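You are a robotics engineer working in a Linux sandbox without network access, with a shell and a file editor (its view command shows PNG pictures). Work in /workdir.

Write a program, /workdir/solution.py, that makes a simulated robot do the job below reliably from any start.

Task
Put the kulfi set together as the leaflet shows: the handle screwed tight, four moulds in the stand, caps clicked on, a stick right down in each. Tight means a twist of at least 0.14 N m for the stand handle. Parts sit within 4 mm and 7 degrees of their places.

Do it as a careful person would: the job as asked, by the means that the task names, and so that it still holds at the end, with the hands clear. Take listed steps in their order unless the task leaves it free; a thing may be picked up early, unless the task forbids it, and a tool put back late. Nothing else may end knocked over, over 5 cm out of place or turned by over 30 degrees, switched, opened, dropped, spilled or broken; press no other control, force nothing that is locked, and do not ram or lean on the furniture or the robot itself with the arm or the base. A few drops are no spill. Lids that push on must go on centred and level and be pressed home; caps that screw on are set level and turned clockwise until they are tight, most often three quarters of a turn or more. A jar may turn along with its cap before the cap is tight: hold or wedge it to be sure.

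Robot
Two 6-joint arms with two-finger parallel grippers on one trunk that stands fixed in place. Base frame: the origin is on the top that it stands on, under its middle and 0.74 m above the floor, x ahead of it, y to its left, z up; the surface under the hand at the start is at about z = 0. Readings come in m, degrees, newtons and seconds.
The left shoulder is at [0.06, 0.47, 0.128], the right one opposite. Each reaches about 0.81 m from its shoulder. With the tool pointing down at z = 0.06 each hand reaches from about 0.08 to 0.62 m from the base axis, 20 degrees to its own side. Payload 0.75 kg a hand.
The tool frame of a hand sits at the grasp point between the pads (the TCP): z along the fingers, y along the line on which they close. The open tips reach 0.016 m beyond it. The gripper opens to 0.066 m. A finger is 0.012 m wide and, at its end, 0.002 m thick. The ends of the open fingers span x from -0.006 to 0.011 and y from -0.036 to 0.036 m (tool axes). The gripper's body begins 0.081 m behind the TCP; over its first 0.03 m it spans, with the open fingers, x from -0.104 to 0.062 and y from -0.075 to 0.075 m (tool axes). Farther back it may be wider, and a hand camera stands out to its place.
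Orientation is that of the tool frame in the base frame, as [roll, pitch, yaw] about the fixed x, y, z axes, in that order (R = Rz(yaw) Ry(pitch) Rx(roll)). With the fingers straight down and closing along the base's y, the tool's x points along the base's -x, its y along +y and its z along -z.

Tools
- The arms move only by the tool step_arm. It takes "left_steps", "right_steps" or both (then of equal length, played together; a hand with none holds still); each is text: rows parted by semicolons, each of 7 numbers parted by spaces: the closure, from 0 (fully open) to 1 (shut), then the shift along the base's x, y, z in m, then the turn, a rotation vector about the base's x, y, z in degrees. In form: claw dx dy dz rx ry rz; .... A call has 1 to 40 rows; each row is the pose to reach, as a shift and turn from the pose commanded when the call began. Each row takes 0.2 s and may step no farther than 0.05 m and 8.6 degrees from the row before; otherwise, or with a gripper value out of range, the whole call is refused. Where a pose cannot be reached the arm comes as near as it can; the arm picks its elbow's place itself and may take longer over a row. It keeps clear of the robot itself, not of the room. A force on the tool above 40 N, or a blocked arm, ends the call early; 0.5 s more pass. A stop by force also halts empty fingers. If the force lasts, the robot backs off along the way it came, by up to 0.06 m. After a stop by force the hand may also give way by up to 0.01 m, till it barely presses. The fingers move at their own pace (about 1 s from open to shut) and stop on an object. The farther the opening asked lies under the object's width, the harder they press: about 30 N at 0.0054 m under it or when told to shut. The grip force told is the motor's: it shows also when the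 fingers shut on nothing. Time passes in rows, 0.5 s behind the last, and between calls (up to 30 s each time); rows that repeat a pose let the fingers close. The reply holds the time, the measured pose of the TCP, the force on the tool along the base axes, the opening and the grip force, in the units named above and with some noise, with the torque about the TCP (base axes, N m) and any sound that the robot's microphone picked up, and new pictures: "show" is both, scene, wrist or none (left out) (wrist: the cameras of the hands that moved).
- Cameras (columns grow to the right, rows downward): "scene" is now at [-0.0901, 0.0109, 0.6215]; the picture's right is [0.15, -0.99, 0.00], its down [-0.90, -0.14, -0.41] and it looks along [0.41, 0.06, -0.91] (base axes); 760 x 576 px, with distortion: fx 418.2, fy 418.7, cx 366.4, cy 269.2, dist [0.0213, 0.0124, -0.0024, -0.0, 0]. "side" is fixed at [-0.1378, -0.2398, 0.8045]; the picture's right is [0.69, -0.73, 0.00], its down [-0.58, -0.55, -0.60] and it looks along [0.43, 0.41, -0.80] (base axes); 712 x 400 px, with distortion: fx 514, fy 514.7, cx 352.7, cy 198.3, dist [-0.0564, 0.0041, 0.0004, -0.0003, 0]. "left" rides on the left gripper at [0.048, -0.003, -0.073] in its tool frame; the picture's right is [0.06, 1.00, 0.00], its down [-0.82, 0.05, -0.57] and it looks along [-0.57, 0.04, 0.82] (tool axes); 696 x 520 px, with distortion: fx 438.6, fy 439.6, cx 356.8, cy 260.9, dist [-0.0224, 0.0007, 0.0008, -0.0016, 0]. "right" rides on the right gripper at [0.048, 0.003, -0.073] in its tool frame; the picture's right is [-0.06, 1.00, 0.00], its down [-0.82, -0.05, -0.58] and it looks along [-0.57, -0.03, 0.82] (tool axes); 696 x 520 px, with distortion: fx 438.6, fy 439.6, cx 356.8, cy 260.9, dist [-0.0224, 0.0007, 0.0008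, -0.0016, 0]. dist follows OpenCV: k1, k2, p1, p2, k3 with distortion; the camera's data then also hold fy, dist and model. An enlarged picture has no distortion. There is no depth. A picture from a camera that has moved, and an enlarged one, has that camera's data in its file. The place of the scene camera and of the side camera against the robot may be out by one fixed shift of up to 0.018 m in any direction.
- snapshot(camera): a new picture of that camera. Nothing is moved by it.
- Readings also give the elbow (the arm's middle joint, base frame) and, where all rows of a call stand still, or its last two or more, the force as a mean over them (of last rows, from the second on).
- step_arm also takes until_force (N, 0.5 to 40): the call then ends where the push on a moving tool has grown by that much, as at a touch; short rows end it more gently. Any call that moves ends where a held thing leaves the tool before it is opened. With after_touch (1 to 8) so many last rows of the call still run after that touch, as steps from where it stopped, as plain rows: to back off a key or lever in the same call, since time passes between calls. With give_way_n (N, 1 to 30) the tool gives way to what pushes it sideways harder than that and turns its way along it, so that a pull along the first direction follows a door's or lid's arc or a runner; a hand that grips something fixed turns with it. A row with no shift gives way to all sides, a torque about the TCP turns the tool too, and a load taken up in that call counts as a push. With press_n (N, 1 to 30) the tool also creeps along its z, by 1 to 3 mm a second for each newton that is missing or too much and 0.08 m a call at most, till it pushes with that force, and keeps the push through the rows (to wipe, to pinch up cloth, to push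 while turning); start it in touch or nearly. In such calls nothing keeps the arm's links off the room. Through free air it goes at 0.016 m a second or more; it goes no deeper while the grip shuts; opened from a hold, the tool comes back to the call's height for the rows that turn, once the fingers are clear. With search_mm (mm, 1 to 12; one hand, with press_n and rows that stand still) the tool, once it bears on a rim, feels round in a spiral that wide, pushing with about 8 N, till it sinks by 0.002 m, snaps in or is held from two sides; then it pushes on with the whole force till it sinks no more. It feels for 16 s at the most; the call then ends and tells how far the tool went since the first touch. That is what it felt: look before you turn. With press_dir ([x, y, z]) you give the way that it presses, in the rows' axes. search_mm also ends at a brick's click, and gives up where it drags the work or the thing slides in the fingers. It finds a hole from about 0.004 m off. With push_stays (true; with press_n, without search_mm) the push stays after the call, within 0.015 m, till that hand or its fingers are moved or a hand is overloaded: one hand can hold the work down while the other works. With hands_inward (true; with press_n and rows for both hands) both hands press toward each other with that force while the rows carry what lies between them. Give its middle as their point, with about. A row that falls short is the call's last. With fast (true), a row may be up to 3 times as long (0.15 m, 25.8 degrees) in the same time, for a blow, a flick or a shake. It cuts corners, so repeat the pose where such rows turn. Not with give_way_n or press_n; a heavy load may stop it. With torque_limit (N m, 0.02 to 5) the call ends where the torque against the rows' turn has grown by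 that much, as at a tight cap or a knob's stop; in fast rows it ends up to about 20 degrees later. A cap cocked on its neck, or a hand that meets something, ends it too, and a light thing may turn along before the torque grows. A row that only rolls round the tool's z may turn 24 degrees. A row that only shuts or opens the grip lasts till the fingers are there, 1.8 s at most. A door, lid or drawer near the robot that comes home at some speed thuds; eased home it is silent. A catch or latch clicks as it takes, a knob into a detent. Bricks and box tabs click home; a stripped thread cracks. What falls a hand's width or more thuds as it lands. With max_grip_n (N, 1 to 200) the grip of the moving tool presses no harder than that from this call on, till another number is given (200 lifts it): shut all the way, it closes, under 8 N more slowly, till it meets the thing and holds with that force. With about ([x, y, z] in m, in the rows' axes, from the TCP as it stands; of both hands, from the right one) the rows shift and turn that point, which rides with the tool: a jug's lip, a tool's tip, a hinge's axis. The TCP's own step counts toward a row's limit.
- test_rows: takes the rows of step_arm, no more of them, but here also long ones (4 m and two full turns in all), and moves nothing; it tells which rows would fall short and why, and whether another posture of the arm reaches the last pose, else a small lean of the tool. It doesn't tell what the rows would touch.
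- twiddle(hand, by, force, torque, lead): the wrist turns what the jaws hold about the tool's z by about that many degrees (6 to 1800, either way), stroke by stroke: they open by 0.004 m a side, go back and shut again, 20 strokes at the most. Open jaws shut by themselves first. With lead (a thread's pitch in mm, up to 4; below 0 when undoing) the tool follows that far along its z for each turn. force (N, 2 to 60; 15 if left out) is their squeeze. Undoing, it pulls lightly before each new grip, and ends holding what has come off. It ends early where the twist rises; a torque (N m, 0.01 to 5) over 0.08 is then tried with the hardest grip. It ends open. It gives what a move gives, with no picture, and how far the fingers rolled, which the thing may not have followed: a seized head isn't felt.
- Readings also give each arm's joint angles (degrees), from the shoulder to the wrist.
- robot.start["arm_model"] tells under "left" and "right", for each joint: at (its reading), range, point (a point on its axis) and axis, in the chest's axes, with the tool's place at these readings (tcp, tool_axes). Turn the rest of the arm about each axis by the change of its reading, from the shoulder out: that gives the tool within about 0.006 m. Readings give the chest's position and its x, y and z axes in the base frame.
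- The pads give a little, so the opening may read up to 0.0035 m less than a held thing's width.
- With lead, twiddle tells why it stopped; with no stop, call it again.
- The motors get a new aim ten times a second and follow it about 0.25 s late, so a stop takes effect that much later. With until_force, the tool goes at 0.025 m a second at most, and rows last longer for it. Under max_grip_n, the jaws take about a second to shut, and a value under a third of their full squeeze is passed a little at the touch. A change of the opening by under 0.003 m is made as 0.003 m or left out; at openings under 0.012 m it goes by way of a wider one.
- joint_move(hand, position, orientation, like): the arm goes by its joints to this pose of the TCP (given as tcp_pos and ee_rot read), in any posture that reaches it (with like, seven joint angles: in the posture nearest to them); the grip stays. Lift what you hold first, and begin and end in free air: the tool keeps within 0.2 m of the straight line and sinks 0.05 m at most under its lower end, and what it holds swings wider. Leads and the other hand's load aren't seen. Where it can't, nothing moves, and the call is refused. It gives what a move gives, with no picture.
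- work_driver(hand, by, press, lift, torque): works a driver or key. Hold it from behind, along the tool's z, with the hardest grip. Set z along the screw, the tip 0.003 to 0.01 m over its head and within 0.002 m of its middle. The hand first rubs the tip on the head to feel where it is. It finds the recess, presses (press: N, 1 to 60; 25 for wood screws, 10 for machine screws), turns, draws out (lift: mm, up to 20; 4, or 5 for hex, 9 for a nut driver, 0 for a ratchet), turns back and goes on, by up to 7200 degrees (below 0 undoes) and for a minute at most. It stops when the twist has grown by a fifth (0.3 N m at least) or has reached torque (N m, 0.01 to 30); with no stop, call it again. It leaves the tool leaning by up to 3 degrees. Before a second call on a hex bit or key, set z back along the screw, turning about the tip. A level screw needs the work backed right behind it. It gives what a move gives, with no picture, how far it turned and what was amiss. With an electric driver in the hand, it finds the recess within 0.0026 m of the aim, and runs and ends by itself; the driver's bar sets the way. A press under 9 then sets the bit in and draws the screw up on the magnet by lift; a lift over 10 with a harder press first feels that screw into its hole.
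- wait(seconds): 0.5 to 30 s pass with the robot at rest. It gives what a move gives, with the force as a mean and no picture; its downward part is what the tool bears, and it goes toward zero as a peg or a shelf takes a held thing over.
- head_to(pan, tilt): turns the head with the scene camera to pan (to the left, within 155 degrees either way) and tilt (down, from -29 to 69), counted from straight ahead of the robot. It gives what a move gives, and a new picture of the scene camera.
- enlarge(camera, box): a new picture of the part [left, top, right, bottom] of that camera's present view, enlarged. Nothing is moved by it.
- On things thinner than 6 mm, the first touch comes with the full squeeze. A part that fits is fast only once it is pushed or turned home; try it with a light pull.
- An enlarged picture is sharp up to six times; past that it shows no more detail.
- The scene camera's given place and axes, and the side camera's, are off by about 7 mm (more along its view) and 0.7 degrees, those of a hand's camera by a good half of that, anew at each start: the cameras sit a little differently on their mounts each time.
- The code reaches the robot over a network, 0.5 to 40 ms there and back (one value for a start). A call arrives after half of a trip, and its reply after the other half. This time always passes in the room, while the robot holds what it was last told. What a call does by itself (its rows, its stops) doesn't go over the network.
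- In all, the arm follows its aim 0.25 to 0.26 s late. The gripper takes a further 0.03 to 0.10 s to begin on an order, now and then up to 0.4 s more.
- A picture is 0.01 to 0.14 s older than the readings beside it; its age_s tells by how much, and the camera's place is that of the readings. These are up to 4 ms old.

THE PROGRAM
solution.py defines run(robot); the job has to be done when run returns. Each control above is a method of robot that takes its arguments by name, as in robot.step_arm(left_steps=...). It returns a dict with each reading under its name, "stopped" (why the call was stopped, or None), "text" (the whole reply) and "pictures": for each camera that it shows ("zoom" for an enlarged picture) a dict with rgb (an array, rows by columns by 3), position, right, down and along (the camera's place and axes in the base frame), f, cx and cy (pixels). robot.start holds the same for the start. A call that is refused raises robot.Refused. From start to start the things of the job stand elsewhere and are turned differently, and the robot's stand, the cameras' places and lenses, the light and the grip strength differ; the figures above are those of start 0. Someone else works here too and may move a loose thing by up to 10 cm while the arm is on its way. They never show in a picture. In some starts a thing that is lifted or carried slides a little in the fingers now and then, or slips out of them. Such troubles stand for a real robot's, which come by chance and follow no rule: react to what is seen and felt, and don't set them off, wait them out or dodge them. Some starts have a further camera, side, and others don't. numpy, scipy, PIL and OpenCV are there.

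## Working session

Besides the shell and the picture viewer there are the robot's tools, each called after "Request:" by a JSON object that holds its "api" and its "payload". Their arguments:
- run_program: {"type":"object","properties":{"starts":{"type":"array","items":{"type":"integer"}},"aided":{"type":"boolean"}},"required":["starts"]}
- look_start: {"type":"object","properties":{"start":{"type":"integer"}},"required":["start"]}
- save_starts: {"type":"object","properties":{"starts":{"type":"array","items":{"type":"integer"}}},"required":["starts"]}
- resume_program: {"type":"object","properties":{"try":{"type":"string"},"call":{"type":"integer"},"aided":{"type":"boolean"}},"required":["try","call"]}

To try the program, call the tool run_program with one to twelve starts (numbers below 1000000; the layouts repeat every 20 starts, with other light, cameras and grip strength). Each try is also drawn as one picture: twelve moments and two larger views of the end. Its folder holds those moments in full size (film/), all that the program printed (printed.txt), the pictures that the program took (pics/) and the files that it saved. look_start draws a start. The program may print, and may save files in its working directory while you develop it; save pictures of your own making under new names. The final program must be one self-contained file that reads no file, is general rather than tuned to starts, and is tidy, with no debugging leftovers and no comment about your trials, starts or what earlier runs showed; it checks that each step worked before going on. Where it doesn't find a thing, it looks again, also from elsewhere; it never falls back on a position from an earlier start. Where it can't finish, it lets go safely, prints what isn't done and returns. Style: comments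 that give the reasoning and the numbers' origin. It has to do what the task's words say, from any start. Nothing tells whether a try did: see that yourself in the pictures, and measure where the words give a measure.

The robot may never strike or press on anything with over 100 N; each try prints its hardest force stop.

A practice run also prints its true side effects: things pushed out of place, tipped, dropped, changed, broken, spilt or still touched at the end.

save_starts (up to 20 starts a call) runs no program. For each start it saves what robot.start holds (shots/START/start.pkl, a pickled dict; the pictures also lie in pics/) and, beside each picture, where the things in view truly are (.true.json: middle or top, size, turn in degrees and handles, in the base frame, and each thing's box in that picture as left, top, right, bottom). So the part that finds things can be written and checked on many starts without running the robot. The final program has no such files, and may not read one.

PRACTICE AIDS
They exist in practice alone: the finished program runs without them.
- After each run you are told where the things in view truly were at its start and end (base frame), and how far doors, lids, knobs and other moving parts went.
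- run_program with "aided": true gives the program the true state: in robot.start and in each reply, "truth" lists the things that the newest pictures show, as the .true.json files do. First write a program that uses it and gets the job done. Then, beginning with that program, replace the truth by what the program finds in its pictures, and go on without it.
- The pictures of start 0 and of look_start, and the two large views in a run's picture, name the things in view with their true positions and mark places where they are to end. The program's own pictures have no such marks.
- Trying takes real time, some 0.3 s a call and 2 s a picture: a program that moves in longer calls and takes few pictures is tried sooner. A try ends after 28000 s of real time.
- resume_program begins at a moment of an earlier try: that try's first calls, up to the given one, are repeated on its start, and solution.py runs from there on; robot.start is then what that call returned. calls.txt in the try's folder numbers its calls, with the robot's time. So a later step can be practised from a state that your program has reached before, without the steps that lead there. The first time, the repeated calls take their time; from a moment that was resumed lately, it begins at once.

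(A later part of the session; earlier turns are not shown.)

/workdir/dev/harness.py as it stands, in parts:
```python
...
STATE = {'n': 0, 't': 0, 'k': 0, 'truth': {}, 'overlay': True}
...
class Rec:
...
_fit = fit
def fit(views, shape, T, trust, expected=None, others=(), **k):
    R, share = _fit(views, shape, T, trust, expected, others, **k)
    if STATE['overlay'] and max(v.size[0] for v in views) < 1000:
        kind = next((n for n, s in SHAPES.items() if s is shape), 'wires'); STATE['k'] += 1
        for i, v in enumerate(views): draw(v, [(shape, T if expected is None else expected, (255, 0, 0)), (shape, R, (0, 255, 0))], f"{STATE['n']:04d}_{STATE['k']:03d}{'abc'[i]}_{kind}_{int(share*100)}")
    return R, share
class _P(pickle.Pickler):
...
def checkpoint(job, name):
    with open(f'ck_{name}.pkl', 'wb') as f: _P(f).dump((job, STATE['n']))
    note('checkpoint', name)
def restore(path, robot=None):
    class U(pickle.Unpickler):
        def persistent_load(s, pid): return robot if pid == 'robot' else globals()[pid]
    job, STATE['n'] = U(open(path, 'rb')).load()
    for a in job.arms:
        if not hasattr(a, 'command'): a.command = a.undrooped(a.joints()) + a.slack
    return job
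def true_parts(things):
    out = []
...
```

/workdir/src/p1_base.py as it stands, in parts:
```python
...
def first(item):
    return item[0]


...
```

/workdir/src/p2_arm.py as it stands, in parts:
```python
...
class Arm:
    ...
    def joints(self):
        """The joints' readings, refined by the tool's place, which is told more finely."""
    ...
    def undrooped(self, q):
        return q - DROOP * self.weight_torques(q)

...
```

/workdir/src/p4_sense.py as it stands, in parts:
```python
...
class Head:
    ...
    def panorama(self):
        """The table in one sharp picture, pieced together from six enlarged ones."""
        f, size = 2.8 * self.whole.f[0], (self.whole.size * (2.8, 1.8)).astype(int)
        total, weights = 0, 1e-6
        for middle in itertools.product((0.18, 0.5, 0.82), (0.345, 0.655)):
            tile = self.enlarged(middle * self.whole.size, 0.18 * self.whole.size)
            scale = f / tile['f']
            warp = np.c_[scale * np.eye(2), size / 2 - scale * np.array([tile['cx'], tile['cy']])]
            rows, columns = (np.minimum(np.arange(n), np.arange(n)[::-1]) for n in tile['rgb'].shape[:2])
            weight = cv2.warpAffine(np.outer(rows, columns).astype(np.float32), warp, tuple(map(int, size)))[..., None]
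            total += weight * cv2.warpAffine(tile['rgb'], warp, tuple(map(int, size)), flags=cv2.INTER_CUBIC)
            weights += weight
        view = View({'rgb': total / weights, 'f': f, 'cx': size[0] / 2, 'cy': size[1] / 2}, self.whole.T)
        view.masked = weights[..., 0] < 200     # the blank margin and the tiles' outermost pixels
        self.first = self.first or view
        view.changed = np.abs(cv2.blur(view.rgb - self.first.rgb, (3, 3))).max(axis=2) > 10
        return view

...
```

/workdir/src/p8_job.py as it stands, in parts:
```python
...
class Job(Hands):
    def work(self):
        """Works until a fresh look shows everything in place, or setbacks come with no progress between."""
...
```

```bash
cd /workdir && grep -v 'seek\|checkpoint' runs/019_start0/log.txt | cut -c1-220
```

```text
[11 12s] stand 0.82 (331.0,114.0,-5.1) z(-0.2,-0.1,1.00)
[12 12s] watch stand 0.81 [-0.3 -0.2 -0. ]mm [ 0.  0. -0.]deg
[58 112s] calibration [1.6 1.3 0.8 0.9 1.  0.7 0.6 0.9 1.  1.4 1.6 1.7 0.6 0.4] dict_values([array([-0.0028, -0.0136,  0.0917]), array([-0.0022, -0.0094,  0.102 ])]) [ 0.3102  0.1157 -0.    ] [array([-0.8, -0.2,  0.3,  0
[59 112s] watch stand 0.81 [-0.  0.  0.]mm [ 0. -0.  0.]deg
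[66 112s] stand 0.82 (310.8,115.9,-0.7) z(-0.0,0.0,1.00)
[67 112s] vs truth stand[-3, 1, -1] mould[-4, 1, -1] stick[-1, 0, 0] mould[-3, 1, -1] stick[0, 1, -1] mould[-4, 2, 0] stick[-2, 2, 0] mould[-3, 2, -1] stick[-1, 1, 0] cap[-1, 0, -2] cap[0, 0, -1] cap[-1, 1, -1] cap[-1, 2
[67 112s] PLAN handle 6.7 (408.3,-178.6,3.4) z(-0.2,-0.1,1.00) right 45 (120.0,50.0,0.0) z(0.0,0.0,1.00)
[70 129s] sight handle 0.8 [0.2 1.1 1.1]mm [-0.   0.3  0. ]deg
[72 131s] sight handle 0.79 [-0.2 -0.3  0.3]mm [ 0.  0. -0.]deg
[75 136s] gripped handle 0.0263 [-0.6  0.8 -0.2]mm [ 0.2  0.  -0.1]deg
[77 138s] in hand handle 0.8 [-0.6 -0.4  0.6]mm [ 0.1 -0.3 -0.1]deg 0.0263
[79 141s] in hand handle 0.79 [ 0.1  0.1 -0.1]mm [-0.   0.1  0. ]deg 0.0263
[89 152s] down 3 [-0.7  1.   1.8]mm [ 0.2  0.2 -0.1]deg
[91 154s] landed [ 0.1 -2.2 -1.3]mm [-0.6 -0.6  0.5]deg
[94 158s] sight handle 0.79 [ 0.4 -0.4 -0.3]mm [ 0.1  0.3 -0. ]deg
[94 158s] PLAN handle 0.4 (121.7,46.2,-1.7) z(-0.3,0.5,1.00) left 0 0
[99 175s] sight handle 0.77 [-0.4  2.6  1.5]mm [0.5 0.1 0.1]deg
[101 176s] sight handle 0.75 [-0.3  0.1 -0. ]mm [ 0.1 -0.   0. ]deg
[104 180s] gripped handle 0.0263 [ 0.6  0.3 -1.3]mm [0.1 0.2 0.3]deg
[106 182s] in hand handle 0.8 [-0.2 -0.4  0.4]mm [ 0.2 -0.1  0. ]deg 0.0263
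[108 187s] in hand handle 0.78 [0.1 0.1 0. ]mm [-0.   0.1  0. ]deg 0.0263
[109 187s] sight stand 0.81 [-0.5  0.4 -0.1]mm [ 0.1 -0.1  0.1]deg
[112 191s] down 3 [-0.1 -0.2  1.5]mm [ 0.1  0.1 -0.1]deg
[114 194s] landed [-0.  -0.3  4.6]mm [-0. -0. -0.]deg
[117 197s] sight handle 0.76 [0.3 0.6 1.2]mm [ 0.1 -0.1 -0. ]deg
[117 197s] placed [0.3 0.2 5.7]mm [  0.1  -0.1 -83.2]deg
[120 203s] sight handle 0.77 [-0.1 -0.6  4.2]mm [ 0.  -0.2 -0. ]deg
[122 204s] sight handle 0.77 [-0.2 -0.1  0.5]mm [-0.1 -0.   0.1]deg
[128 213s] sight stand 0.8 [ 0.5 -0.7 -0.3]mm [ 0.  -0.3 -0.2]deg
[130 216s] gripped handle 0.0254 [-0.6 -0.7 -0.2]mm [-0.1  0.  -0.1]deg
[142 232s] stroke 0 0.1 [0.   0.02 0.03 0.07 0.03 0.03 0.   0.05 0.05 0.   0.01 0.06] (310.4,115.5,-0.3) z(-0.3,-0.0,1.00)
[147 244s] sight stand 0.81 [-0.4  0.5 -0.1]mm [ 0.  -0.2 -0.1]deg
[151 249s] gripped handle 0.0251 [-0.4 -0.3 -1.4]mm [ 0.1 -0.3 -0.4]deg
[163 265s] stroke 1 0.08 [0.08 0.09 0.05 0.1  0.03 0.08 0.03 0.06 0.05 0.04 0.08 0.05] (310.0,116.0,-0.1) z(-0.2,-0.0,1.00)
[168 277s] sight stand 0.8 [ 0.5 -0.  -0.2]mm [ 0.1 -0.2  0.1]deg
[170 281s] gripped handle 0.0264 [-0.7 -0.1  1.1]mm [ 0.   0.1 -0.1]deg
[182 297s] stroke 2 0.09 [0.02 0.06 0.05 0.05 0.05 0.01 0.03 0.05 0.04 0.06 0.04 0.04] (310.5,116.0,-0.2) z(-0.2,-0.1,1.00)
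[187 309s] sight stand 0.8 [ 0.1 -0.4 -0.1]mm [ 0.  -0.3 -0. ]deg
[190 313s] gripped handle 0.0263 [ 0.2 -0.8 -0.5]mm [-0.5  0.   0.1]deg
[202 329s] stroke 3 0.1 [ 0.03  0.02  0.   -0.01  0.    0.04  0.01  0.02  0.05  0.07  0.05  0.02] (310.6,115.6,-0.1) z(-0.3,-0.0,1.00)
[207 341s] sight stand 0.8 [ 0.8  0.1 -0.3]mm [ 0.  -0.2 -0. ]deg
[210 345s] gripped handle 0.0263 [-0.6  0.3 -1.1]mm [-0.2  0.1  0. ]deg
[221 360s] stroke 4 0.08 [0.05 0.07 0.06 0.05 0.03 0.04 0.05 0.   0.06 0.28 0.46] (311.4,115.7,-0.3) z(-0.2,-0.0,1.00)
[224 362s] sight stand 0.78 [-0.6  2.5 -0.2]mm [-0.  -0.3 73.2]deg
[225 364s] PLAN mould 2.4 (326.0,376.3,29.5) z(57.3,0.6,-0.00) left 75 0
[228 377s] sight mould 0.8 [ 0.2 -0.9  0.7]mm [ 0.  -0.1 -0.1]deg
[230 379s] sight mould 0.75 [-0.1  0.1 -0.1]mm [ 0.  -0.3 -0.1]deg
[233 383s] gripped mould 0.0373 [-0.6 -0.7  0.1]mm [-0.  -0.3  0. ]deg
[235 385s] in hand mould 0.78 [0.2 0.7 0.2]mm [-0.1  0.1  0.6]deg 0.0373
[237 393s] in hand mould 0.8 [ 0.2  0.1 -0.2]mm [-0.   0.1  0.1]deg 0.0373
[238 393s] watch stand 0.8 [ 0.1 -0.5 -0. ]mm [0.  0.  0.2]deg
[241 397s] down 43 [ 0.8  0.8 -0.9]mm [-0.3  0.1  0.4]deg
[242 399s] down 30 [-0.8 -0.2  0.2]mm [ 0.1 -0.1 -0.3]deg
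[243 400s] down 16 [ 1.1  0.6 -0.5]mm [ 0.  -0.1 -0.1]deg
[244 402s] down 3 [-0.1 -0.7  0.6]mm [ 0.2  0.  -0. ]deg
[246 404s] landed [-0.7  0.3 -0.4]mm [-0.4  1.   0.2]deg
[249 408s] sight mould 0.81 [ 0.4 -0.  -0. ]mm [-0.1 -0.8  0.2]deg
[249 408s] placed [-1.5 -0.3 -0.6]mm [  0.1   0.8 170.1]deg
[249 408s] PLAN mould 2.5 (197.9,375.5,29.1) z(57.3,0.5,0.00) left 60 2
[252 418s] sight mould 0.77 [-0.  -0.6  0.4]mm [ 0.  -0.1  0.1]deg
[254 420s] sight mould 0.75 [0.  0.2 0. ]mm [ 0.  -0.2 -0.1]deg
[259 426s] gripped mould 0.0372 [ 0.7 -0.2  0.8]mm [ 0.5 -0.5 -0.2]deg
[261 428s] in hand mould 0.79 [ 0.1 -0.3 -0.7]mm [ 0.2  0.2 -0.4]deg 0.0372
[263 434s] in hand mould 0.8 [-0.3  0.2  0.6]mm [-0.2 -1.3  0.3]deg 0.0372
[264 434s] watch stand 0.78 [ 0.  -0.1 -0. ]mm [ 0.  -0.  -0.2]deg
[266 438s] down 43 [0.1 0.8 0.5]mm [ 0.2 -0.   0.2]deg
[267 439s] down 30 [ 0.1  0.  -1.5]mm [ 0.   0.3 -0.4]deg
[268 441s] down 16 [0.4 0.3 1.2]mm [-0.  -0.   0.1]deg
[269 442s] down 3 [-0.9  0.5 -0.2]mm [ 0.  -0.2 -0.2]deg
[271 444s] landed [1.  0.3 0.1]mm [ 0.3 -0.4  0.3]deg
[274 448s] sight mould 0.81 [-0.5  0.5  0.3]mm [0.1 0.3 0. ]deg
[274 448s] placed [0.9 1.1 0.3]mm [ 0.3 -0.3 70.4]deg
[274 448s] PLAN mould 2.7 (326.8,296.7,29.0) z(57.3,0.3,0.00) left 75 3
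[277 457s] sight mould 0.78 [-0.6 -1.6  1.4]mm [ 0.  -0.2  0.1]deg
[279 459s] sight mould 0.78 [ 0.2  0.2 -0.1]mm [-0.   0.2  0. ]deg
[284 465s] gripped mould 0.0374 [0.7 0.4 1.4]mm [ 0.1 -0.3  0.1]deg
[286 467s] in hand mould 0.72 [-1.8 -1.   2.6]mm [ 0.2 -1.5 -0.5]deg 0.0374
[288 475s] in hand mould 0.8 [ 1.7  1.1 -2.2]mm [-0.2  0.9  0.7]deg 0.0374
[289 475s] watch stand 0.76 [-0.   0.1  0. ]mm [0.  0.  0.1]deg
[292 479s] down 43 [-0.1 -0.8 -0.3]mm [-0.6 -0.  -0.2]deg
[293 481s] down 30 [-0.3 -1.4 -2.9]mm [-0.1  0.3 -0.3]deg
[294 482s] down 16 [-0.3 -0.2  0.8]mm [0.3 0.2 0. ]deg
[295 484s] down 3 [ 0.1 -0.2  1.8]mm [-0.1 -0.1  0. ]deg
[297 486s] landed [-0.7  1.4 -0.1]mm [-0.1  0.8  0.4]deg
[300 490s] sight mould 0.83 [ 0.6 -0.3 -0.5]mm [ 0.2 -0.9 -0. ]deg
[300 490s] placed [-1.   1.1 -0.7]mm [   0.3    0.1 -179.2]deg
[300 490s] PLAN mould 8.6 (198.7,295.5,28.9) z(57.3,0.5,-0.00) left 90 (82.2,71.8,11.0) z(49.2,-28.4,0.12)
[303 505s] sight mould 0.8 [-0.3 -0.6  0.5]mm [ 0.  -0.3 -0. ]deg
[305 507s] sight mould 0.8 [-0.2  0.4 -0. ]mm [ 0.  -0.1  0. ]deg
[309 512s] gripped mould 0.0347 [ 1.2 -0.6 -0.4]mm [ 0.  -0.5 -0.1]deg
[311 514s] in hand mould 0.78 [-0.2  0.1  1.3]mm [-0.  -1.   0.2]deg 0.0347
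[313 518s] in hand mould 0.77 [ 0.1  0.2 -0.6]mm [-0.   0.4  0.2]deg 0.0347
[318 524s] down 3 [0.3 0.9 1.8]mm [0.1 0.1 0.1]deg
[320 526s] landed [-0.2  0.7  1.5]mm [-0.1  0.2  0.1]deg
[323 529s] sight mould 0.78 [ 0.3 -2.1 -2.7]mm [ 0. -0. -1.]deg
[323 529s] PLAN mould 1.3 (82.2,70.3,9.9) z(48.8,-29.2,0.12) right 45 1
[328 545s] sight mould 0.66 [ 0.3 -1.  -0.9]mm [0.1 0.2 0.1]deg
[330 547s] sight mould 0.64 [ 0.6 -0.2  0.2]mm [-0.2 -0.3 -0.1]deg
[338 556s] gripped mould 0.0381 [-1.  -0.8 -1.3]mm [-0.   0.1  0.2]deg
[340 558s] in hand mould 0.81 [0.2 0.8 0.8]mm [-0.4 -0.2  0.4]deg 0.0381
[342 565s] in hand mould 0.83 [ 0.4 -0.  -0.4]mm [ 0.   0.1 -0. ]deg 0.0381
[343 565s] watch stand 0.75 [-0.1 -0.   0. ]mm [-0. -0. -0.]deg
[351 574s] down 43 [-0.8 -0.2  4.9]mm [ 0.5 -0.4  0.2]deg
[352 576s] down 30 [-0.3  0.1  1.1]mm [ 0.   0.1 -0. ]deg
[353 578s] down 16 [-0.4  0.2  1.2]mm [0.1 0.1 0.1]deg
[354 579s] down 3 [ 0.7 -0.6  0.1]mm [-0.3 -0.1 -0. ]deg
[356 581s] landed [ 0.8 -0.   0.8]mm [-0.2 -0.3 -0.1]deg
[359 585s] sight mould 0.75 [-0.1 -0.7 -0.4]mm [-0.9 -0.1 -0.1]deg
[359 585s] placed [ 1.2 -1.   0.4]mm [ -0.6  -1.1 -80.3]deg
[359 585s] PLAN cap 2.2 (402.2,-98.3,4.1) z(-2.5,0.3,1.00) right 35 0
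[362 598s] sight cap 0.73 [ 0.9 -0.2  0.1]mm [0.5 1.9 0.2]deg
[364 600s] sight cap 0.76 [0.  0.  0.3]mm [-0.   0.1 -0. ]deg
[371 607s] gripped cap 0.0459 [0.7 0.5 0.1]mm [-0.2 -0.4  0.3]deg
[373 609s] in hand cap 0.8 [-0.1 -0.1  0. ]mm [-0.1  0.1  0.1]deg 0.0459
[375 613s] in hand cap 0.8 [ 0.1 -0.  -0.1]mm [ 0.   0.1 -0. ]deg 0.0459
[376 613s] sight mould 0.78 [-2.1 -0.8 -0.3]mm [-0.4  0.5  0. ]deg
[379 617s] down 3 [1.5 2.9 5.9]mm [ 0.4 -0.5  0.1]deg
[381 619s] landed [0.  1.4 1.6]mm [0.6 0.2 0.2]deg
[384 623s] sight cap 0.77 [-0.5 -1.9 -0.2]mm [-0.2 -0.7  0.1]deg
[384 623s] placed [-0.6 -0.3  1.4]mm [  -0.2   -0.7 -119.7]deg
[389 640s] sight cap 0.76 [-2.1 -0.6  1.2]mm [ 0.1 -0.  -0.1]deg
[391 642s] sight cap 0.75 [-0.1 -0.3 -0.3]mm [-0.2  0.1  0. ]deg
[394 646s] press 12 [-1.5 -0.7  0.8]mm [ 0.1  0.3 -0.1]deg None [] [0.0, -2.4, 10.4]
[395 647s] press 16 [-1.8 -0.3  0.4]mm [-0.3  0.4  0. ]deg None [] [0.2, -3.3, 13.4]
[396 648s] press 20 [-1.8 -0.3  0.3]mm [-0.3  0.5  0. ]deg None [] [1.4, -2.7, 16.5]
[397 649s] press 24 [-2.3  0.2 -0.5]mm [-0.3  0.6  0.3]deg None [] [0.5, -3.0, 18.8]
[398 650s] press 28 [-1.7  0.5 -1.2]mm [-0.3  0.7  0.5]deg None ['heard: snap'] [0.9, -0.7, 21.6]
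[400 653s] PLAN cap 2.4 (340.5,-44.0,3.1) z(-2.0,0.1,1.00) left 20 2
[403 663s] sight cap 0.77 [-2.3 -0.6  1. ]mm [0.2 1.7 0. ]deg
[405 665s] sight cap 0.7 [-0.   0.3  0.2]mm [0.2 0.2 0. ]deg
[417 678s] gripped cap 0.0459 [-0.7  0.8  0.8]mm [ 0.4  0.2 -0.1]deg
[419 680s] in hand cap 0.74 [-0.1  0.  -0. ]mm [-0.1  0.   0. ]deg 0.0459
[421 684s] in hand cap 0.76 [ 0.1 -0.  -0.2]mm [ 0.1 -0.  -0. ]deg 0.0459
[422 684s] sight mould 0.81 [1.7 1.1 0.1]mm [ 0.2 -0.3 -0. ]deg
[426 689s] down 3 [ 0.8 -1.3  1.6]mm [-0.5 -0.2  0.2]deg
[428 692s] landed [-0.1  0.1  1.8]mm [ 0.2 -0.1 -0.1]deg
[431 695s] sight cap 0.8 [-0.2 -0.2 -0.1]mm [-0.2  0.2 -0.1]deg
[431 695s] placed [-0.2  0.   1.7]mm [ -0.4  -0.5 139.8]deg
[434 699s] sight cap 0.79 [1.1 0.7 1.6]mm [ 0.2 -0.  -0. ]deg
[436 700s] sight cap 0.77 [-0.1  0.1  0. ]mm [ 0.1 -0.  -0.1]deg
[441 706s] press 12 [-0.3 -0.5  0.3]mm [ 0.1 -0.1  0.1]deg None [] [3.6, -2.9, 10.8]
[442 707s] press 16 [-0.5  0.   0.1]mm [0.1 0.  0. ]deg None [] [-2.7, 2.7, 11.5]
[443 708s] press 20 [-0.2  0.4  0.1]mm [ 0.2 -0.1 -0. ]deg None [] [-1.9, 0.5, 16.0]
[444 709s] press 24 [-0.7  0.2 -1.1]mm [ 0.3 -0.  -0.1]deg None ['heard: snap'] [1.7, -1.6, 18.4]
[446 712s] PLAN cap 2.6 (216.3,-45.0,2.5) z(-0.7,0.3,1.00) left 20 3
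[449 721s] sight cap 0.78 [-2.1  0.5  1.1]mm [0.5 0.5 0. ]deg
[451 722s] sight cap 0.72 [ 0.1  0.4 -0.4]mm [ 0.1 -0.1 -0.2]deg
[455 728s] gripped cap 0.046 [ 0.6 -0.6  0.7]mm [0.4 0.3 0.1]deg
[457 729s] in hand cap 0.72 [-0.7  0.1 -0.2]mm [-0.5 -0.1  0.2]deg 0.046
[459 735s] in hand cap 0.78 [ 0.1 -0.  -0.1]mm [ 0.  0. -0.]deg 0.046
[460 735s] sight mould 0.8 [-2.9 -0.2 -0.3]mm [ 0.   0.2 -0. ]deg
[464 740s] down 3 [ 2.3 -0.8  2.3]mm [-0.2 -0.1  0.2]deg
[466 742s] landed [0.8 0.6 2.5]mm [0.2 0.4 0.5]deg
[469 746s] sight cap 0.79 [ 0.6 -0.8 -0.9]mm [-0.2 -0.6  0. ]deg
[469 746s] placed [ 1.2 -0.1  1.6]mm [ -0.1  -0.1 -69.5]deg
[472 750s] sight cap 0.78 [-1.4 -0.3  1.1]mm [-0.1  0.1  0. ]deg
[474 752s] sight cap 0.76 [-0.2  0.1  0. ]mm [ 0. -0.  0.]deg
[477 755s] press 12 [-1.6 -0.9  0.3]mm [-0.1  0.6  0.3]deg None [] [-0.2, -1.3, 10.5]
[478 756s] press 16 [-1.7 -1.1  0.2]mm [-0.3  0.7  0.3]deg None [] [1.1, -4.0, 12.9]
[479 758s] press 20 [-1.9 -0.8 -0.1]mm [-0.3  0.8  0.4]deg None [] [-0.3, -1.6, 17.2]
[480 759s] press 24 [-2.8 -0.5 -0.6]mm [-0.5  1.   0.6]deg None [] [1.0, -2.1, 17.5]
[481 760s] press 28 [-2.5 -0.  -1.1]mm [-0.4  1.1  0.8]deg None ['heard: snap'] [2.0, -4.7, 23.7]
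[483 762s] PLAN cap 2.7 (278.8,-99.5,2.8) z(-1.0,-0.1,1.00) right 35 1
[488 779s] sight cap 0.73 [ 0.4 -0.5  0.4]mm [0.1 0.7 0.1]deg
[490 781s] sight cap 0.76 [-0.2  0.1  0.4]mm [ 0.1 -0.   0.1]deg
[495 787s] gripped cap 0.0459 [-0.7  0.4 -0.8]mm [-0.6 -0.   0.4]deg
[497 789s] in hand cap 0.79 [-0.6 -0.  -0. ]mm [-0.3 -0.6  0.2]deg 0.0459
[499 794s] in hand cap 0.8 [ 0.4  0.  -0. ]mm [-0.1  0.5  0.1]deg 0.0459
[500 794s] sight mould 0.76 [ 0.6 -0.6  0.2]mm [-0.4 -0.  -0. ]deg
[502 798s] down 3 [-0.6  1.   1.4]mm [-0.1  0.2  0. ]deg
[504 800s] landed [-0.9  0.5  1.5]mm [-0.2 -0.  -0.2]deg
[507 803s] sight cap 0.76 [0.4 0.9 0.1]mm [ 0.7  0.1 -0. ]deg
[507 803s] placed [-0.5  1.3  1.6]mm [  0.4  -0.1 -70.4]deg
[510 807s] sight cap 0.78 [-0.2  1.2  1.8]mm [-0.1  0.1  0. ]deg
[512 808s] sight cap 0.78 [ 0.1 -0.2  0.1]mm [ 0.1 -0.1  0. ]deg
[515 812s] press 12 [ 0.8 -0.1  0.6]mm [-0.3 -0.3  0.2]deg None [] [3.8, 4.5, 12.3]
[516 813s] press 16 [ 0.6 -0.7  0.3]mm [-0.1 -0.5  0.1]deg None [] [-1.5, -3.3, 13.6]
[517 815s] press 20 [ 0.  -1.  -0.7]mm [-0.4 -0.7  0.4]deg None ['heard: snap'] [-4.0, -3.4, 16.4]
[519 817s] PLAN stick 0.7 (349.1,-178.5,4.0) z(-0.1,-0.2,1.00) right 45 0
[522 828s] sight stick 0.81 [-0.1  1.7 -0.3]mm [0.2 0.2 0. ]deg
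[524 830s] sight stick 0.79 [-0.   1.3  0.6]mm [ 0.2 -0.  -0. ]deg
[527 834s] gripped stick 0.0034 [ 0.5  0.3 -1.7]mm [ 0.2 -0.2 -0.2]deg
[529 836s] in hand stick 0.82 [ 0.1 -0.4  0.4]mm [ 0.1 -0.1 -0.1]deg 0.0036
[531 842s] in hand stick 0.83 [ 2.9  0.3 -2. ]mm [-0.1  1.3  0.1]deg 0.0036
[532 842s] cap by head 0.81 [-0.7 -0.3  0. ]mm [ 0.1 -0.3 -0. ]deg
```

View /workdir/runs/019_start0/film.png

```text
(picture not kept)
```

```bash
cd /workdir && sed -i 's/def fit(views, shape, T, trust, expected=None, others=(), \*\*k):/def fit(views, shape, T, trust, expected=None, others=(), *a, **k):/; s/_fit(views, shape, T, trust, expected, others, \*\*k)/_fit(views, shape, T, trust, expected, others, *a, **k)/' dev/harness.py && grep -n -B12 -A32 TROUBLE runs/019_start2/log.txt | cut -c1-200; grep 'stroke\|PLAN' runs/019_start2/log.txt | cut -c1-200; ls runs/019_start2; du -sh runs/019_start2; df -h /workdir | tail -1
```

```text
134-[314 517s] watch stand 0.71 [-0.1  0.1  0. ]mm [-0.  -0.  -0.3]deg
135-[319 522s] down 43 [1.8 0.8 0.5]mm [ 0.2 -0.3 -0.1]deg
136-[320 524s] down 30 [ 0.7  0.1 -0.6]mm [-0.  -0.  -0.3]deg
137-[321 526s] down 16 [-0.6  0.1  0.9]mm [-0.1  0.4  0.1]deg
138-[322 527s] down 3 [-0.1  0.3  0.5]mm [ 0.2 -0.3  0.2]deg
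139-[324 529s] landed [ 0.1 -1.7  0.2]mm [-0.6 -0.3  0. ]deg
140-[327 533s] sight mould 0.77 [ 0.8 -0.2 -0.1]mm [ 0.  -0.2  0. ]deg
141-[327 533s] placed [ 1.2 -2.8  0. ]mm [-0.7 -0.2 50.6]deg
142-[327 533s] checkpoint 327
143-[327 533s] PLAN cap 1.9 (269.4,-194.2,3.9) z(-1.4,1.2,1.00) right 20 1
144-[330 541s] sight cap 0.76 [-0.1 -0.7 -0.3]mm [1.1 1.2 0. ]deg
145-[332 543s] sight cap 0.26 [-8.5 13.   2.2]mm [1.2 1.9 0.1]deg
146:[332 543s] TROUBLE the cap is not where it was
147-[341 552s] seek leaflet 0.8 (520.6,-143.0,6.1) z(28.0,0.6,0.87)
148-[341 552s] seek cap tray 0.79 (362.3,-265.5,-1.8) z(0.5,0.0,1.00)
149-[341 552s] seek mould tray 0.76 (362.5,185.0,-0.4) z(1.2,2.9,1.00)
150-[341 552s] stand 0.78 (352.4,-52.6,0.4) z(-0.0,-0.0,1.00)
151-[341 552s] seated mould 3 0.78 [-1.4  0.5 -0.8]mm [-0.2  1.1  0.1]deg
152-[341 552s] seated mould 0 0.8 [-0.4  1.2 -0.8]mm [0.5 0.5 0.1]deg
153-[341 552s] seated mould 2 0.8 [-0.6 -0.5 -0.6]mm [ 0.6  0.6 -0.2]deg
154-[341 552s] seated mould 1 0.82 [-1.1  0.5 -0.7]mm [ 0.4  0.6 -0. ]deg
155-[341 552s] seek cap 0.26 (279.7,-190.0,3.6) z(-0.2,-0.3,1.00)
156-[341 552s] seek cap 0.79 (331.5,-249.8,3.3) z(-1.5,1.5,1.00)
157-[341 552s] seek cap 0.78 (455.6,-250.5,3.2) z(-1.6,0.9,1.00)
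158-[341 552s] seek cap 0.78 (393.7,-195.0,3.4) z(-1.8,0.8,1.00)
159-[341 552s] seek cap 0.37 (340.6,-5.5,82.1) z(0.1,0.3,1.00)
160-[341 552s] seek cap 0.41 (303.5,-61.3,82.9) z(0.4,-0.8,1.00)
161-[341 552s] seek cap 0.39 (364.1,-108.0,82.4) z(0.7,1.1,1.00)
162-[341 552s] seek cap 0.39 (402.6,-41.6,82.1) z(-0.6,0.7,1.00)
163-[341 552s] seek cap 0.79 (262.3,-286.8,4.1) z(-1.2,0.8,1.00)
164-[341 552s] seek stick 0.77 (266.0,-328.8,4.0) z(-0.0,-0.1,1.00)
165-[341 552s] seek stick 0.77 (311.6,-329.4,4.2) z(-0.9,-1.2,1.00)
166-[341 552s] seek stick 0.74 (353.6,-327.2,4.0) z(-0.7,-0.9,1.00)
167-[341 552s] seek stick 0.75 (400.9,-329.5,4.0) z(-0.0,-0.0,1.00)
168-[342 552s] vs truth stand[3, 0, 0] mould[2, 0, 0] stick[1, 1, -1] mould[3, -1, 0] stick[2, 1, 0] mould[3, 0, 0] stick[0, 2, 0] mould[2, 2, 0] stick[1, 0, -1] cap[1, 1, 0] cap[2, 0, -1] cap[2, 0, -
169-[342 552s] checkpoint 342
170-[342 552s] PLAN cap 1.9 (393.7,-195.0,3.4) z(-1.8,0.8,1.00) right 20 1
171-[345 566s] sight cap 0.76 [-0.5 -0.2  0.5]mm [0.8 1.5 0.1]deg
172-[347 568s] sight cap 0.72 [0.1 0.1 0.2]mm [-0.1 -0.   0. ]deg
173-[350 572s] gripped cap 0.0468 [-0.6 -0.  -1.5]mm [0.1 0.3 0.2]deg
174-[352 574s] in hand cap 0.76 [ 0.1 -0.   0.1]mm [ 0.  -0.1 -0. ]deg 0.0468
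175-[354 580s] in hand cap 0.7 [ 0.3  0.1 -0. ]mm [ 0.   0.3 -0. ]deg 0.0453
176-[355 580s] sight mould 0.79 [-2.3  0.3  0.5]mm [0.2 0.8 0. ]deg
177-[357 583s] down 3 [1.8 1.7 4.8]mm [ 0.3 -0.3 -0. ]deg
178-[359 585s] landed [ 1.6 -0.9  1.3]mm [ 0.3 -0.1 -0.1]deg
[68 117s] PLAN handle 1.5 (460.8,-330.8,2.8) z(-0.1,-0.1,1.00) right 0 0
[115 183s] stroke 0 0.07 [ 0.03 -0.01  0.04  0.05  0.02  0.11  0.05  0.04  0.04  0.    0.07  0.03] (357.8,-46.7,-0.2) z(-0.1,-0.1,1.00)
[135 214s] stroke 1 0.11 [ 0.   -0.05  0.   -0.03  0.01  0.03 -0.04 -0.02  0.    0.02 -0.01  0.01] (355.0,-51.0,0.1) z(-0.1,-0.1,1.00)
[156 247s] stroke 2 0.11 [ 0.04 -0.01  0.    0.02  0.02 -0.02 -0.01  0.   -0.02  0.01 -0.02  0.05] (354.9,-51.4,-0.1) z(-0.1,-0.1,1.00)
[177 279s] stroke 3 0.08 [0.02 0.07 0.04 0.04 0.05 0.04 0.02 0.03 0.05 0.03 0.05 0.03] (355.2,-51.4,-0.5) z(-0.1,-0.2,1.00)
[199 313s] stroke 4 0.05 [0.05 0.02 0.08 0.07 0.03 0.06 0.07 0.07 0.04 0.12 0.37 0.44] (355.0,-51.9,-0.1) z(-0.2,-0.2,1.00)
[203 317s] PLAN mould 2.5 (256.8,226.1,29.8) z(57.3,-0.3,-0.00) left 75 0
[228 361s] PLAN mould 3.1 (256.5,146.1,29.6) z(57.3,-0.3,-0.00) left 75 3
[253 401s] PLAN mould 3.6 (384.9,225.5,29.6) z(57.3,-0.2,0.00) left 75 1
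[278 445s] PLAN mould 8.5 (384.5,145.5,29.7) z(57.3,-0.3,-0.00) left 90 (98.2,-22.2,11.0) z(28.4,-49.2,0.12)
[299 484s] PLAN mould 0.9 (99.7,-16.3,12.4) z(31.1,-47.6,0.12) right 45 2
[327 533s] PLAN cap 1.9 (269.4,-194.2,3.9) z(-1.4,1.2,1.00) right 20 1
[342 552s] PLAN cap 1.9 (393.7,-195.0,3.4) z(-1.8,0.8,1.00) right 20 1
[375 604s] PLAN cap 2.0 (331.5,-249.8,3.3) z(-1.5,1.5,1.00) right 20 2
[414 656s] PLAN cap 3.1 (455.6,-250.5,3.2) z(-1.6,0.9,1.00) right 35 0
[455 722s] PLAN cap 4.6 (262.3,-286.8,4.1) z(-1.2,0.8,1.00) right 35 3
[496 790s] PLAN stick 0.5 (400.9,-329.5,4.0) z(-0.0,-0.0,1.00) right 45 2
all.pkl
calls.txt
ck_203.pkl
ck_228.pkl
ck_253.pkl
ck_278.pkl
ck_299.pkl
ck_327.pkl
ck_342.pkl
ck_362.pkl
ck_375.pkl
ck_401.pkl
ck_414.pkl
ck_440.pkl
ck_455.pkl
ck_481.pkl
ck_496.pkl
ck_68.pkl
ck_90.pkl
detail.txt
film
film.png
log.txt
ov
pano11.pkl
pano11.png
pano341.pkl
pano341.png
pano67.pkl
pano67.png
pics
printed.txt
solution.py
1.1G	runs/019_start2
/dev/vda        252G  4.4G   77G   6% /
```

```bash
cd /workdir && python - <<'E'
p='src/p4_sense.py'; s=open(p).read()
s=s.replace("""        self.first = self.first or view
        view.changed = np.abs(cv2.blur(view.rgb - self.first.rgb, (3, 3))).max(axis=2) > 10
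""","""        if self.first is None:
            self.first = view.rgb.clip(0, 255).astype(np.uint8)
        view.changed = np.abs(cv2.blur(view.rgb - self.first, (3, 3))).max(axis=2) > 10
""")
open(p,'w').write(s)
p='dev/harness.py'; s=open(p).read()
s=s.replace("""        if not hasattr(a, 'command'): a.command = a.undrooped(a.joints()) + a.slack
""","""        if not hasattr(a, 'command'): a.command = a.undrooped(a.joints()) + a.slack
    if isinstance(job.head.first, View): job.head.first = job.head.first.rgb.clip(0, 255).astype(np.uint8)
""")
s=s.replace("""    with open(f'ck_{name}.pkl', 'wb') as f: _P(f).dump((job, STATE['n']))
""","""    job.head.whole.maps = {}
    with open(f'ck_{name}.pkl', 'wb') as f: _P(f).dump((job, STATE['n']))
""")
open(p,'w').write(s)
E
cat > dev/res.sh <<'E'
#!/bin/bash
# res.sh run call : writes a solution.py that goes on from that checkpoint
cat > /workdir/solution.py <<F
import sys; sys.path.insert(0,'/workdir/dev')
from harness import *
def run(robot):
    restore('/workdir/runs/$1/ck_$2.pkl', Rec(robot)).work()
F
E
cat > dev/full.sh <<'E'
#!/bin/bash
cat > /workdir/solution.py <<F
import sys; sys.path.insert(0,'/workdir/dev')
from harness import *
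def run(robot):
    Job(Rec(robot)).work()
F
E
chmod +x dev/*.sh; dev/res.sh 019_start0 519; tail -16 runs/019_start0/calls.txt | cut -c1-150; du -sh runs/019_start0/*| sort -h | tail -4; ls runs
```

```text
517 814.6 s step_arm
518 815.5 s step_arm
519 817.3 s step_arm
520 824.8 s step_arm
521 828.0 s step_arm
522 828.0 s snapshot
523 829.9 s step_arm
524 830.0 s snapshot
525 831.4 s step_arm
526 832.8 s step_arm
527 834.1 s step_arm
528 835.9 s step_arm
529 835.9 s snapshot
530 842.0 s step_arm
531 842.0 s snapshot
532 842.1 s enlarge
57M	runs/019_start0/ck_519.pkl
57M	runs/019_start0/ck_67.pkl
57M	runs/019_start0/ck_94.pkl
57M	runs/019_start0/pics
002_start0
003_start0
004_start0
005_start33
005_start48
005_start8
006_start0
007_start0
007_start9
008_start0
009_start0
010_start0
011_start0
012_start0
013_start0
014_start0
015_start0
016_start0
017_start0
018_start1
018_start11
018_start13
018_start16
018_start17
018_start18
018_start2
018_start8
019_start0
019_start2
```

Request:
{"api": "resume_program", "payload": {"try": "019_start0", "call": 519, "aided": true}}

```text
start 0: the program ran to its end; ended at 1058 s after 160 calls; force stops 0; side effects: none; picture: runs/020_start0/film.png
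truly, at the start (base frame, m): kulfi stand middle [0.313, 0.115, 0.032], turned -74.0 degrees; kulfi mould middle [0.246, 0.375, 0.03], turned -90.0 degrees; kulfi stick middle [0.215, -0.18, 0.072], turned -90.0 degrees; kulfi mould middle [0.246, 0.295, 0.03], turned -90.0 degrees; kulfi stick middle [0.259, -0.182, 0.072], turned -90.0 degrees; kulfi mould middle [0.374, 0.375, 0.03], turned -90.0 degrees; kulfi stick middle [0.303, -0.18, 0.072], turned -90.0 degrees; kulfi mould middle [0.374, 0.295, 0.03], turned -90.0 degrees; kulfi stick middle [0.35, -0.18, 0.072], turned -90.0 degrees; mould cap middle [0.217, -0.045, 0.015], turned -90.0 degrees; mould cap middle [0.279, -0.1, 0.015], turned -90.0 degrees; mould cap middle [0.341, -0.045, 0.015], turned -90.0 degrees; mould cap middle [0.403, -0.1, 0.015], turned -90.0 degrees; stand handle middle [0.408, -0.18, 0.065], turned -90.0 degrees; cap tray middle [0.31, -0.115, 0.018], turned -90.0 degrees; mould tray middle [0.31, 0.335, 0.013], turned -90.0 degrees
truly, at the end (base frame, m): kulfi stand middle [0.314, 0.117, 0.032], turned -91.0 degrees; kulfi mould middle [0.351, 0.153, 0.048], turned 161.0 degrees; kulfi stick middle [0.277, 0.153, 0.076], turned -34.0 degrees; kulfi mould middle [0.349, 0.081, 0.048], turned 19.0 degrees; kulfi stick middle [0.35, 0.152, 0.076], turned -108.0 degrees; kulfi mould middle [0.277, 0.082, 0.048], turned -99.0 degrees; kulfi stick middle [0.35, 0.081, 0.076], turned -102.0 degrees; kulfi mould middle [0.277, 0.153, 0.048], turned -89.0 degrees; kulfi stick middle [0.278, 0.082, 0.076], turned -81.0 degrees; mould cap middle [0.277, 0.153, 0.093], turned 24.0 degrees; mould cap middle [0.349, 0.081, 0.093], turned 19.0 degrees; mould cap middle [0.351,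 0.153, 0.093], turned -130.0 degrees; mould cap middle [0.277, 0.082, 0.093], turned -32.0 degrees; stand handle middle [0.314, 0.117, 0.115], turned 170.0 degrees; mould tray middle [0.31, 0.335, 0.013], turned -90.0 degrees; roti cloth middle [0.156, 0.831, 0.013], its own corners [[0.08, 0.836, 0.001], [0.156, 0.878, 0.001], [0.282, 0.882, 0.001], [0.169, 0.78, 0.001]], 30% lying open
Looking again: the fingers are blocked on their way to the stick.
```

```bash
cd /workdir && grep -v 'seek\|checkpoint' runs/020_start0/log.txt | cut -c1-200
```

```text
[527 824s] stand 0.78 (311.5,118.0,0.1) z(-0.6,-0.2,1.00)
[528 824s] vs truth stand[-3, 1, -1] mould[-4, 1, 0] stick[-1, 0, 0] mould[-3, 1, 0] stick[-1, 0, 0] mould[-1, 1, 0] stick[-1, 1, 0] mould[-2, 2, 0] stick[-1, 2, -1] cap[-2, 2, 0] cap[-3, 1, 0] cap[-4
[528 824s] PLAN stick 0.7 (348.4,-179.2,4.0) z(-0.0,-0.1,1.00) right 45 0
[531 840s] sight stick 0.81 [ 0.6  2.1 -0.2]mm [0.1 0.2 0. ]deg
[533 842s] sight stick 0.8 [0.1 0.9 0.2]mm [ 0.3 -0.  -0. ]deg
[537 848s] gripped stick 0.0034 [-0.6  0.6 -1.2]mm [0.2 0.3 0.2]deg
[539 849s] in hand stick 0.82 [-0.5 -0.8  0.5]mm [ 0.2 -0.2 -0.2]deg 0.0036
[541 853s] in hand stick 0.82 [-0.3  0.2  0.8]mm [-0.1 -0.4  0.1]deg 0.0036
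[542 853s] cap by head 0.8 [-1.  -0.2  0. ]mm [ 0.1 -0.2  0. ]deg
[542 853s] stick by head 0.84 [ 1.7 -4.   0.2]mm [-0.8 -0.3 -0. ]deg
[546 859s] down 90 [-0.  -0.2 -1. ]mm [-0.3  0.2 -0.2]deg
[547 860s] down 75 [-1.   0.5  0.4]mm [ 0.2 -0.4  0.3]deg
[548 862s] down 61 [-0.1  0.   0.5]mm [ 0.3  0.2 -0.3]deg
[549 863s] down 46 [ 0.7 -0.  -1.5]mm [-0.1 -0.  -0. ]deg
[550 865s] down 32 [ 0.5 -0.  -0.6]mm [ 0.  -0.2 -0.1]deg
[551 866s] down 17 [-1.3 -0.8  1.7]mm [-0.3  0.1  0.4]deg
[552 868s] down 3 [1.5 0.9 0. ]mm [ 0.  -0.2 -0.4]deg
[554 870s] landed [-1.   0.4  3. ]mm [ 0.  -0.   0.5]deg
[557 874s] sight stick 0.77 [ 1.2 -1.1  0.3]mm [-0.   0.2 -0. ]deg
[557 874s] placed [ 0.3 -0.7  3.3]mm [-0.   0.2  0.7]deg
[557 874s] PLAN stick 0.8 (303.3,-179.2,4.0) z(-0.1,-0.2,1.00) right 60 1
[560 883s] sight stick 0.81 [-1.1  1.1  0.2]mm [0.1 0.4 0. ]deg
[562 885s] sight stick 0.81 [0.  0.4 0.2]mm [ 0.4  0.1 -0. ]deg
[565 889s] gripped stick 0.0036 [ 0.9 -0.2  0.6]mm [ 0.1  0.  -0.3]deg
[567 891s] in hand stick 0.82 [-0.3 -0.1  1.2]mm [-0.  -0.6 -0. ]deg 0.0035
[569 895s] in hand stick 0.81 [-1.  -0.1  0.5]mm [ 0.  -0.5 -0. ]deg 0.0035
[570 895s] cap by head 0.78 [0.2 0.4 0. ]mm [-0.  -0.1  0. ]deg
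[570 895s] stick by head 0.84 [ 1.6 -5.2  0.1]mm [-1.8 -0.4 -0. ]deg
[573 900s] down 90 [-0.9  0.5  3.3]mm [ 0.2 -0.1  0.1]deg
[574 901s] down 75 [-1.4 -0.4  1.4]mm [ 0.1 -0.1  0.4]deg
[575 903s] down 61 [ 0.1 -0.8 -1.8]mm [-0.   0.1 -0.2]deg
[576 904s] down 46 [ 0.8 -0.   0.8]mm [-0.   0.2 -0.2]deg
[577 906s] down 32 [0.8 1.1 0.1]mm [ 0.3 -0.2 -0.1]deg
[578 908s] down 17 [-0.1  0.4 -0.3]mm [-0.1  0.1 -0. ]deg
[579 909s] down 3 [-0.3 -0.4  1.1]mm [-0.1 -0.   0.1]deg
[581 911s] landed [0.  0.1 4.4]mm [ 0.3 -0.4  0.1]deg
[584 915s] sight stick 0.8 [-0.8 -1.4 -0.4]mm [-0.   0.2 -0. ]deg
[584 915s] placed [ 0.  -0.5  4.1]mm [  0.3  -0.1 -10.1]deg
[584 915s] PLAN stick 1.1 (213.3,-179.7,4.1) z(-0.0,-0.1,1.00) left 45 3
[590 936s] sight stick 0.83 [-2.7 -0.3 -0.5]mm [-0.2 -0.1  0. ]deg
[592 938s] sight stick 0.83 [-0.  -0.1  0.2]mm [ 0.   0.1 -0. ]deg
[595 942s] gripped stick 0.0036 [-1.1 -0.6 -0.1]mm [-0.  -0.1 -0.3]deg
[597 944s] in hand stick 0.83 [-0.1 -0.1  0.3]mm [ 0. -0. -0.]deg 0.0036
[599 948s] in hand stick 0.84 [ 1.1  0.2 -0.7]mm [-0.   0.7  0. ]deg 0.0036
[600 948s] cap by head 0.81 [-0.6 -0.9  0. ]mm [-0.  -0.2  0. ]deg
[600 948s] stick by head 0.84 [2.3 1.  0.2]mm [ 0.1 -0.9  0. ]deg
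[602 951s] down 90 [-0.5  1.4  1.1]mm [ 0.4 -0.3 -0.1]deg
[603 953s] down 75 [ 1.4  0.6 -2.2]mm [ 0.  0. -0.]deg
[604 954s] down 61 [-1.4  0.1  1.9]mm [-0.2 -0.1 -0.2]deg
[605 956s] down 46 [ 1.  -0.9 -0.5]mm [-0.2 -0.1  0.2]deg
[606 958s] down 32 [-0.8  0.1 -0.2]mm [0.2 0.  0.1]deg
[607 959s] down 17 [0.4 0.5 0.7]mm [-0.   0.3 -0.1]deg
[608 961s] down 3 [-0.   0.8 -0.6]mm [-0.1 -0.  -0.2]deg
[610 963s] landed [-0.4  1.6  2.5]mm [-0.   0.1  0.3]deg
[613 966s] sight stick 0.82 [-0.3 -1.3  0.5]mm [-0.3  0.1 -0. ]deg
[613 966s] placed [-0.9  0.3  3. ]mm [-0.6 -0.2 60.1]deg
[613 966s] PLAN stick 3.7 (258.4,-179.4,4.0) z(-0.1,-0.1,1.00) left 60 2
[616 976s] sight stick 0.81 [-3.3 -0.5 -0.3]mm [0.  0.1 0. ]deg
[618 978s] sight stick 0.81 [ 0.2 -0.2  0.2]mm [-0.1  0.   0. ]deg
[628 988s] TROUBLE the fingers are blocked on their way to the stick
[637 998s] stand 0.78 (311.5,117.9,-0.2) z(-0.4,-0.0,1.00)
[637 998s] seated stick 3 0.82 [-0.2  0.   0.6]mm [-0.1  0.4  0. ]deg
[637 998s] seated stick 1 0.82 [-0.3  0.2  1.4]mm [-0.2  0.8  0.1]deg
[637 998s] seated stick 0 0.82 [-0.1 -0.5  0.9]mm [-0.5  0.5 -0.1]deg
[638 998s] vs truth stand[-3, 1, -1] mould[-4, 1, 0] stick[-2, 1, -4] mould[-2, 1, 0] stick[-1, 1, 0] mould[-2, 0, 0] stick[-3, 1, -3] mould[-2, 1, 0] stick[-3, 0, -4] cap[-2, 1, 0] cap[-2, 1, 0] cap[
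[638 998s] PLAN stick 3.8 (257.1,-178.9,4.1) z(-0.1,-0.2,1.00) left 60 2
[641 1010s] sight stick 0.82 [-1.8 -0.4 -0.3]mm [0.  0.2 0. ]deg
[643 1012s] sight stick 0.81 [-0.  -1.5  0.1]mm [ 0.1 -0.1 -0. ]deg
[647 1018s] gripped stick 0.0034 [-0.7 -0.8  1.7]mm [-0.   0.4 -0.6]deg
[649 1019s] in hand stick 0.83 [ 0.3  1.  -0.1]mm [-0.2  0.1  0.4]deg 0.0036
[651 1025s] in hand stick 0.84 [ 0.4  0.  -0.7]mm [-0.   0.3  0.1]deg 0.0036
[652 1025s] cap by head 0.76 [0.9 0.2 0. ]mm [0.2 0.1 0. ]deg
[652 1025s] stick by head 0.83 [-0.8 -0.8  0.1]mm [-1.3  0.3 -0. ]deg
[659 1032s] down 90 [0.1 0.2 2.2]mm [ 0.3 -0.2  0. ]deg
[660 1034s] down 75 [-0.9  0.1  0.4]mm [-0.   0.2 -0.4]deg
[661 1036s] down 61 [ 0.6 -0.1 -0.7]mm [-0.1 -0.2  0.3]deg
[662 1037s] down 46 [-0.7 -1.  -0.1]mm [ 0.1 -0.1  0.1]deg
[663 1039s] down 32 [-0.4  1.1  0.6]mm [ 0.2  0.3 -0.4]deg
[664 1040s] down 17 [ 0.9 -0.3  0.9]mm [-0.  -0.   0.2]deg
[665 1042s] down 3 [-1.2  0.  -0.1]mm [-0.2 -0.1  0.1]deg
[667 1044s] landed [-1.   0.5  2.9]mm [ 0.  -0.3 -0.1]deg
[670 1048s] sight stick 0.82 [-0.8 -1.5  0.5]mm [-0. -0.  0.]deg
[670 1048s] placed [-1.1 -1.   3.4]mm [ -0.1  -0.3 -10.3]deg
[678 1055s] stand 0.78 (311.6,117.9,-0.5) z(-0.3,0.0,1.00)
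[678 1055s] seated stick 3 0.82 [-0.3  0.2  1.4]mm [-0.2  0.8  0.1]deg
[678 1055s] seated stick 1 0.82 [-0.2 -0.   0.6]mm [-0.2  0.4  0. ]deg
[678 1055s] seated stick 0 0.82 [-0.2 -0.1  1.2]mm [-0.2  0.6 -0. ]deg
[678 1055s] seated stick 2 0.81 [-0.1 -0.5  0.9]mm [-0.6  0.5 -0.1]deg
[679 1055s] vs truth stand[-3, 1, -1] mould[-4, 1, 0] stick[-2, 1, -4] mould[-2, 1, 0] stick[-3, 2, -3] mould[-2, 0, 0] stick[-3, 1, -3] mould[-2, 1, 0] stick[-3, 0, -4] cap[-2, 1, 0] cap[-2, 1, 0] ca
```

View /workdir/runs/020_start0/film.png

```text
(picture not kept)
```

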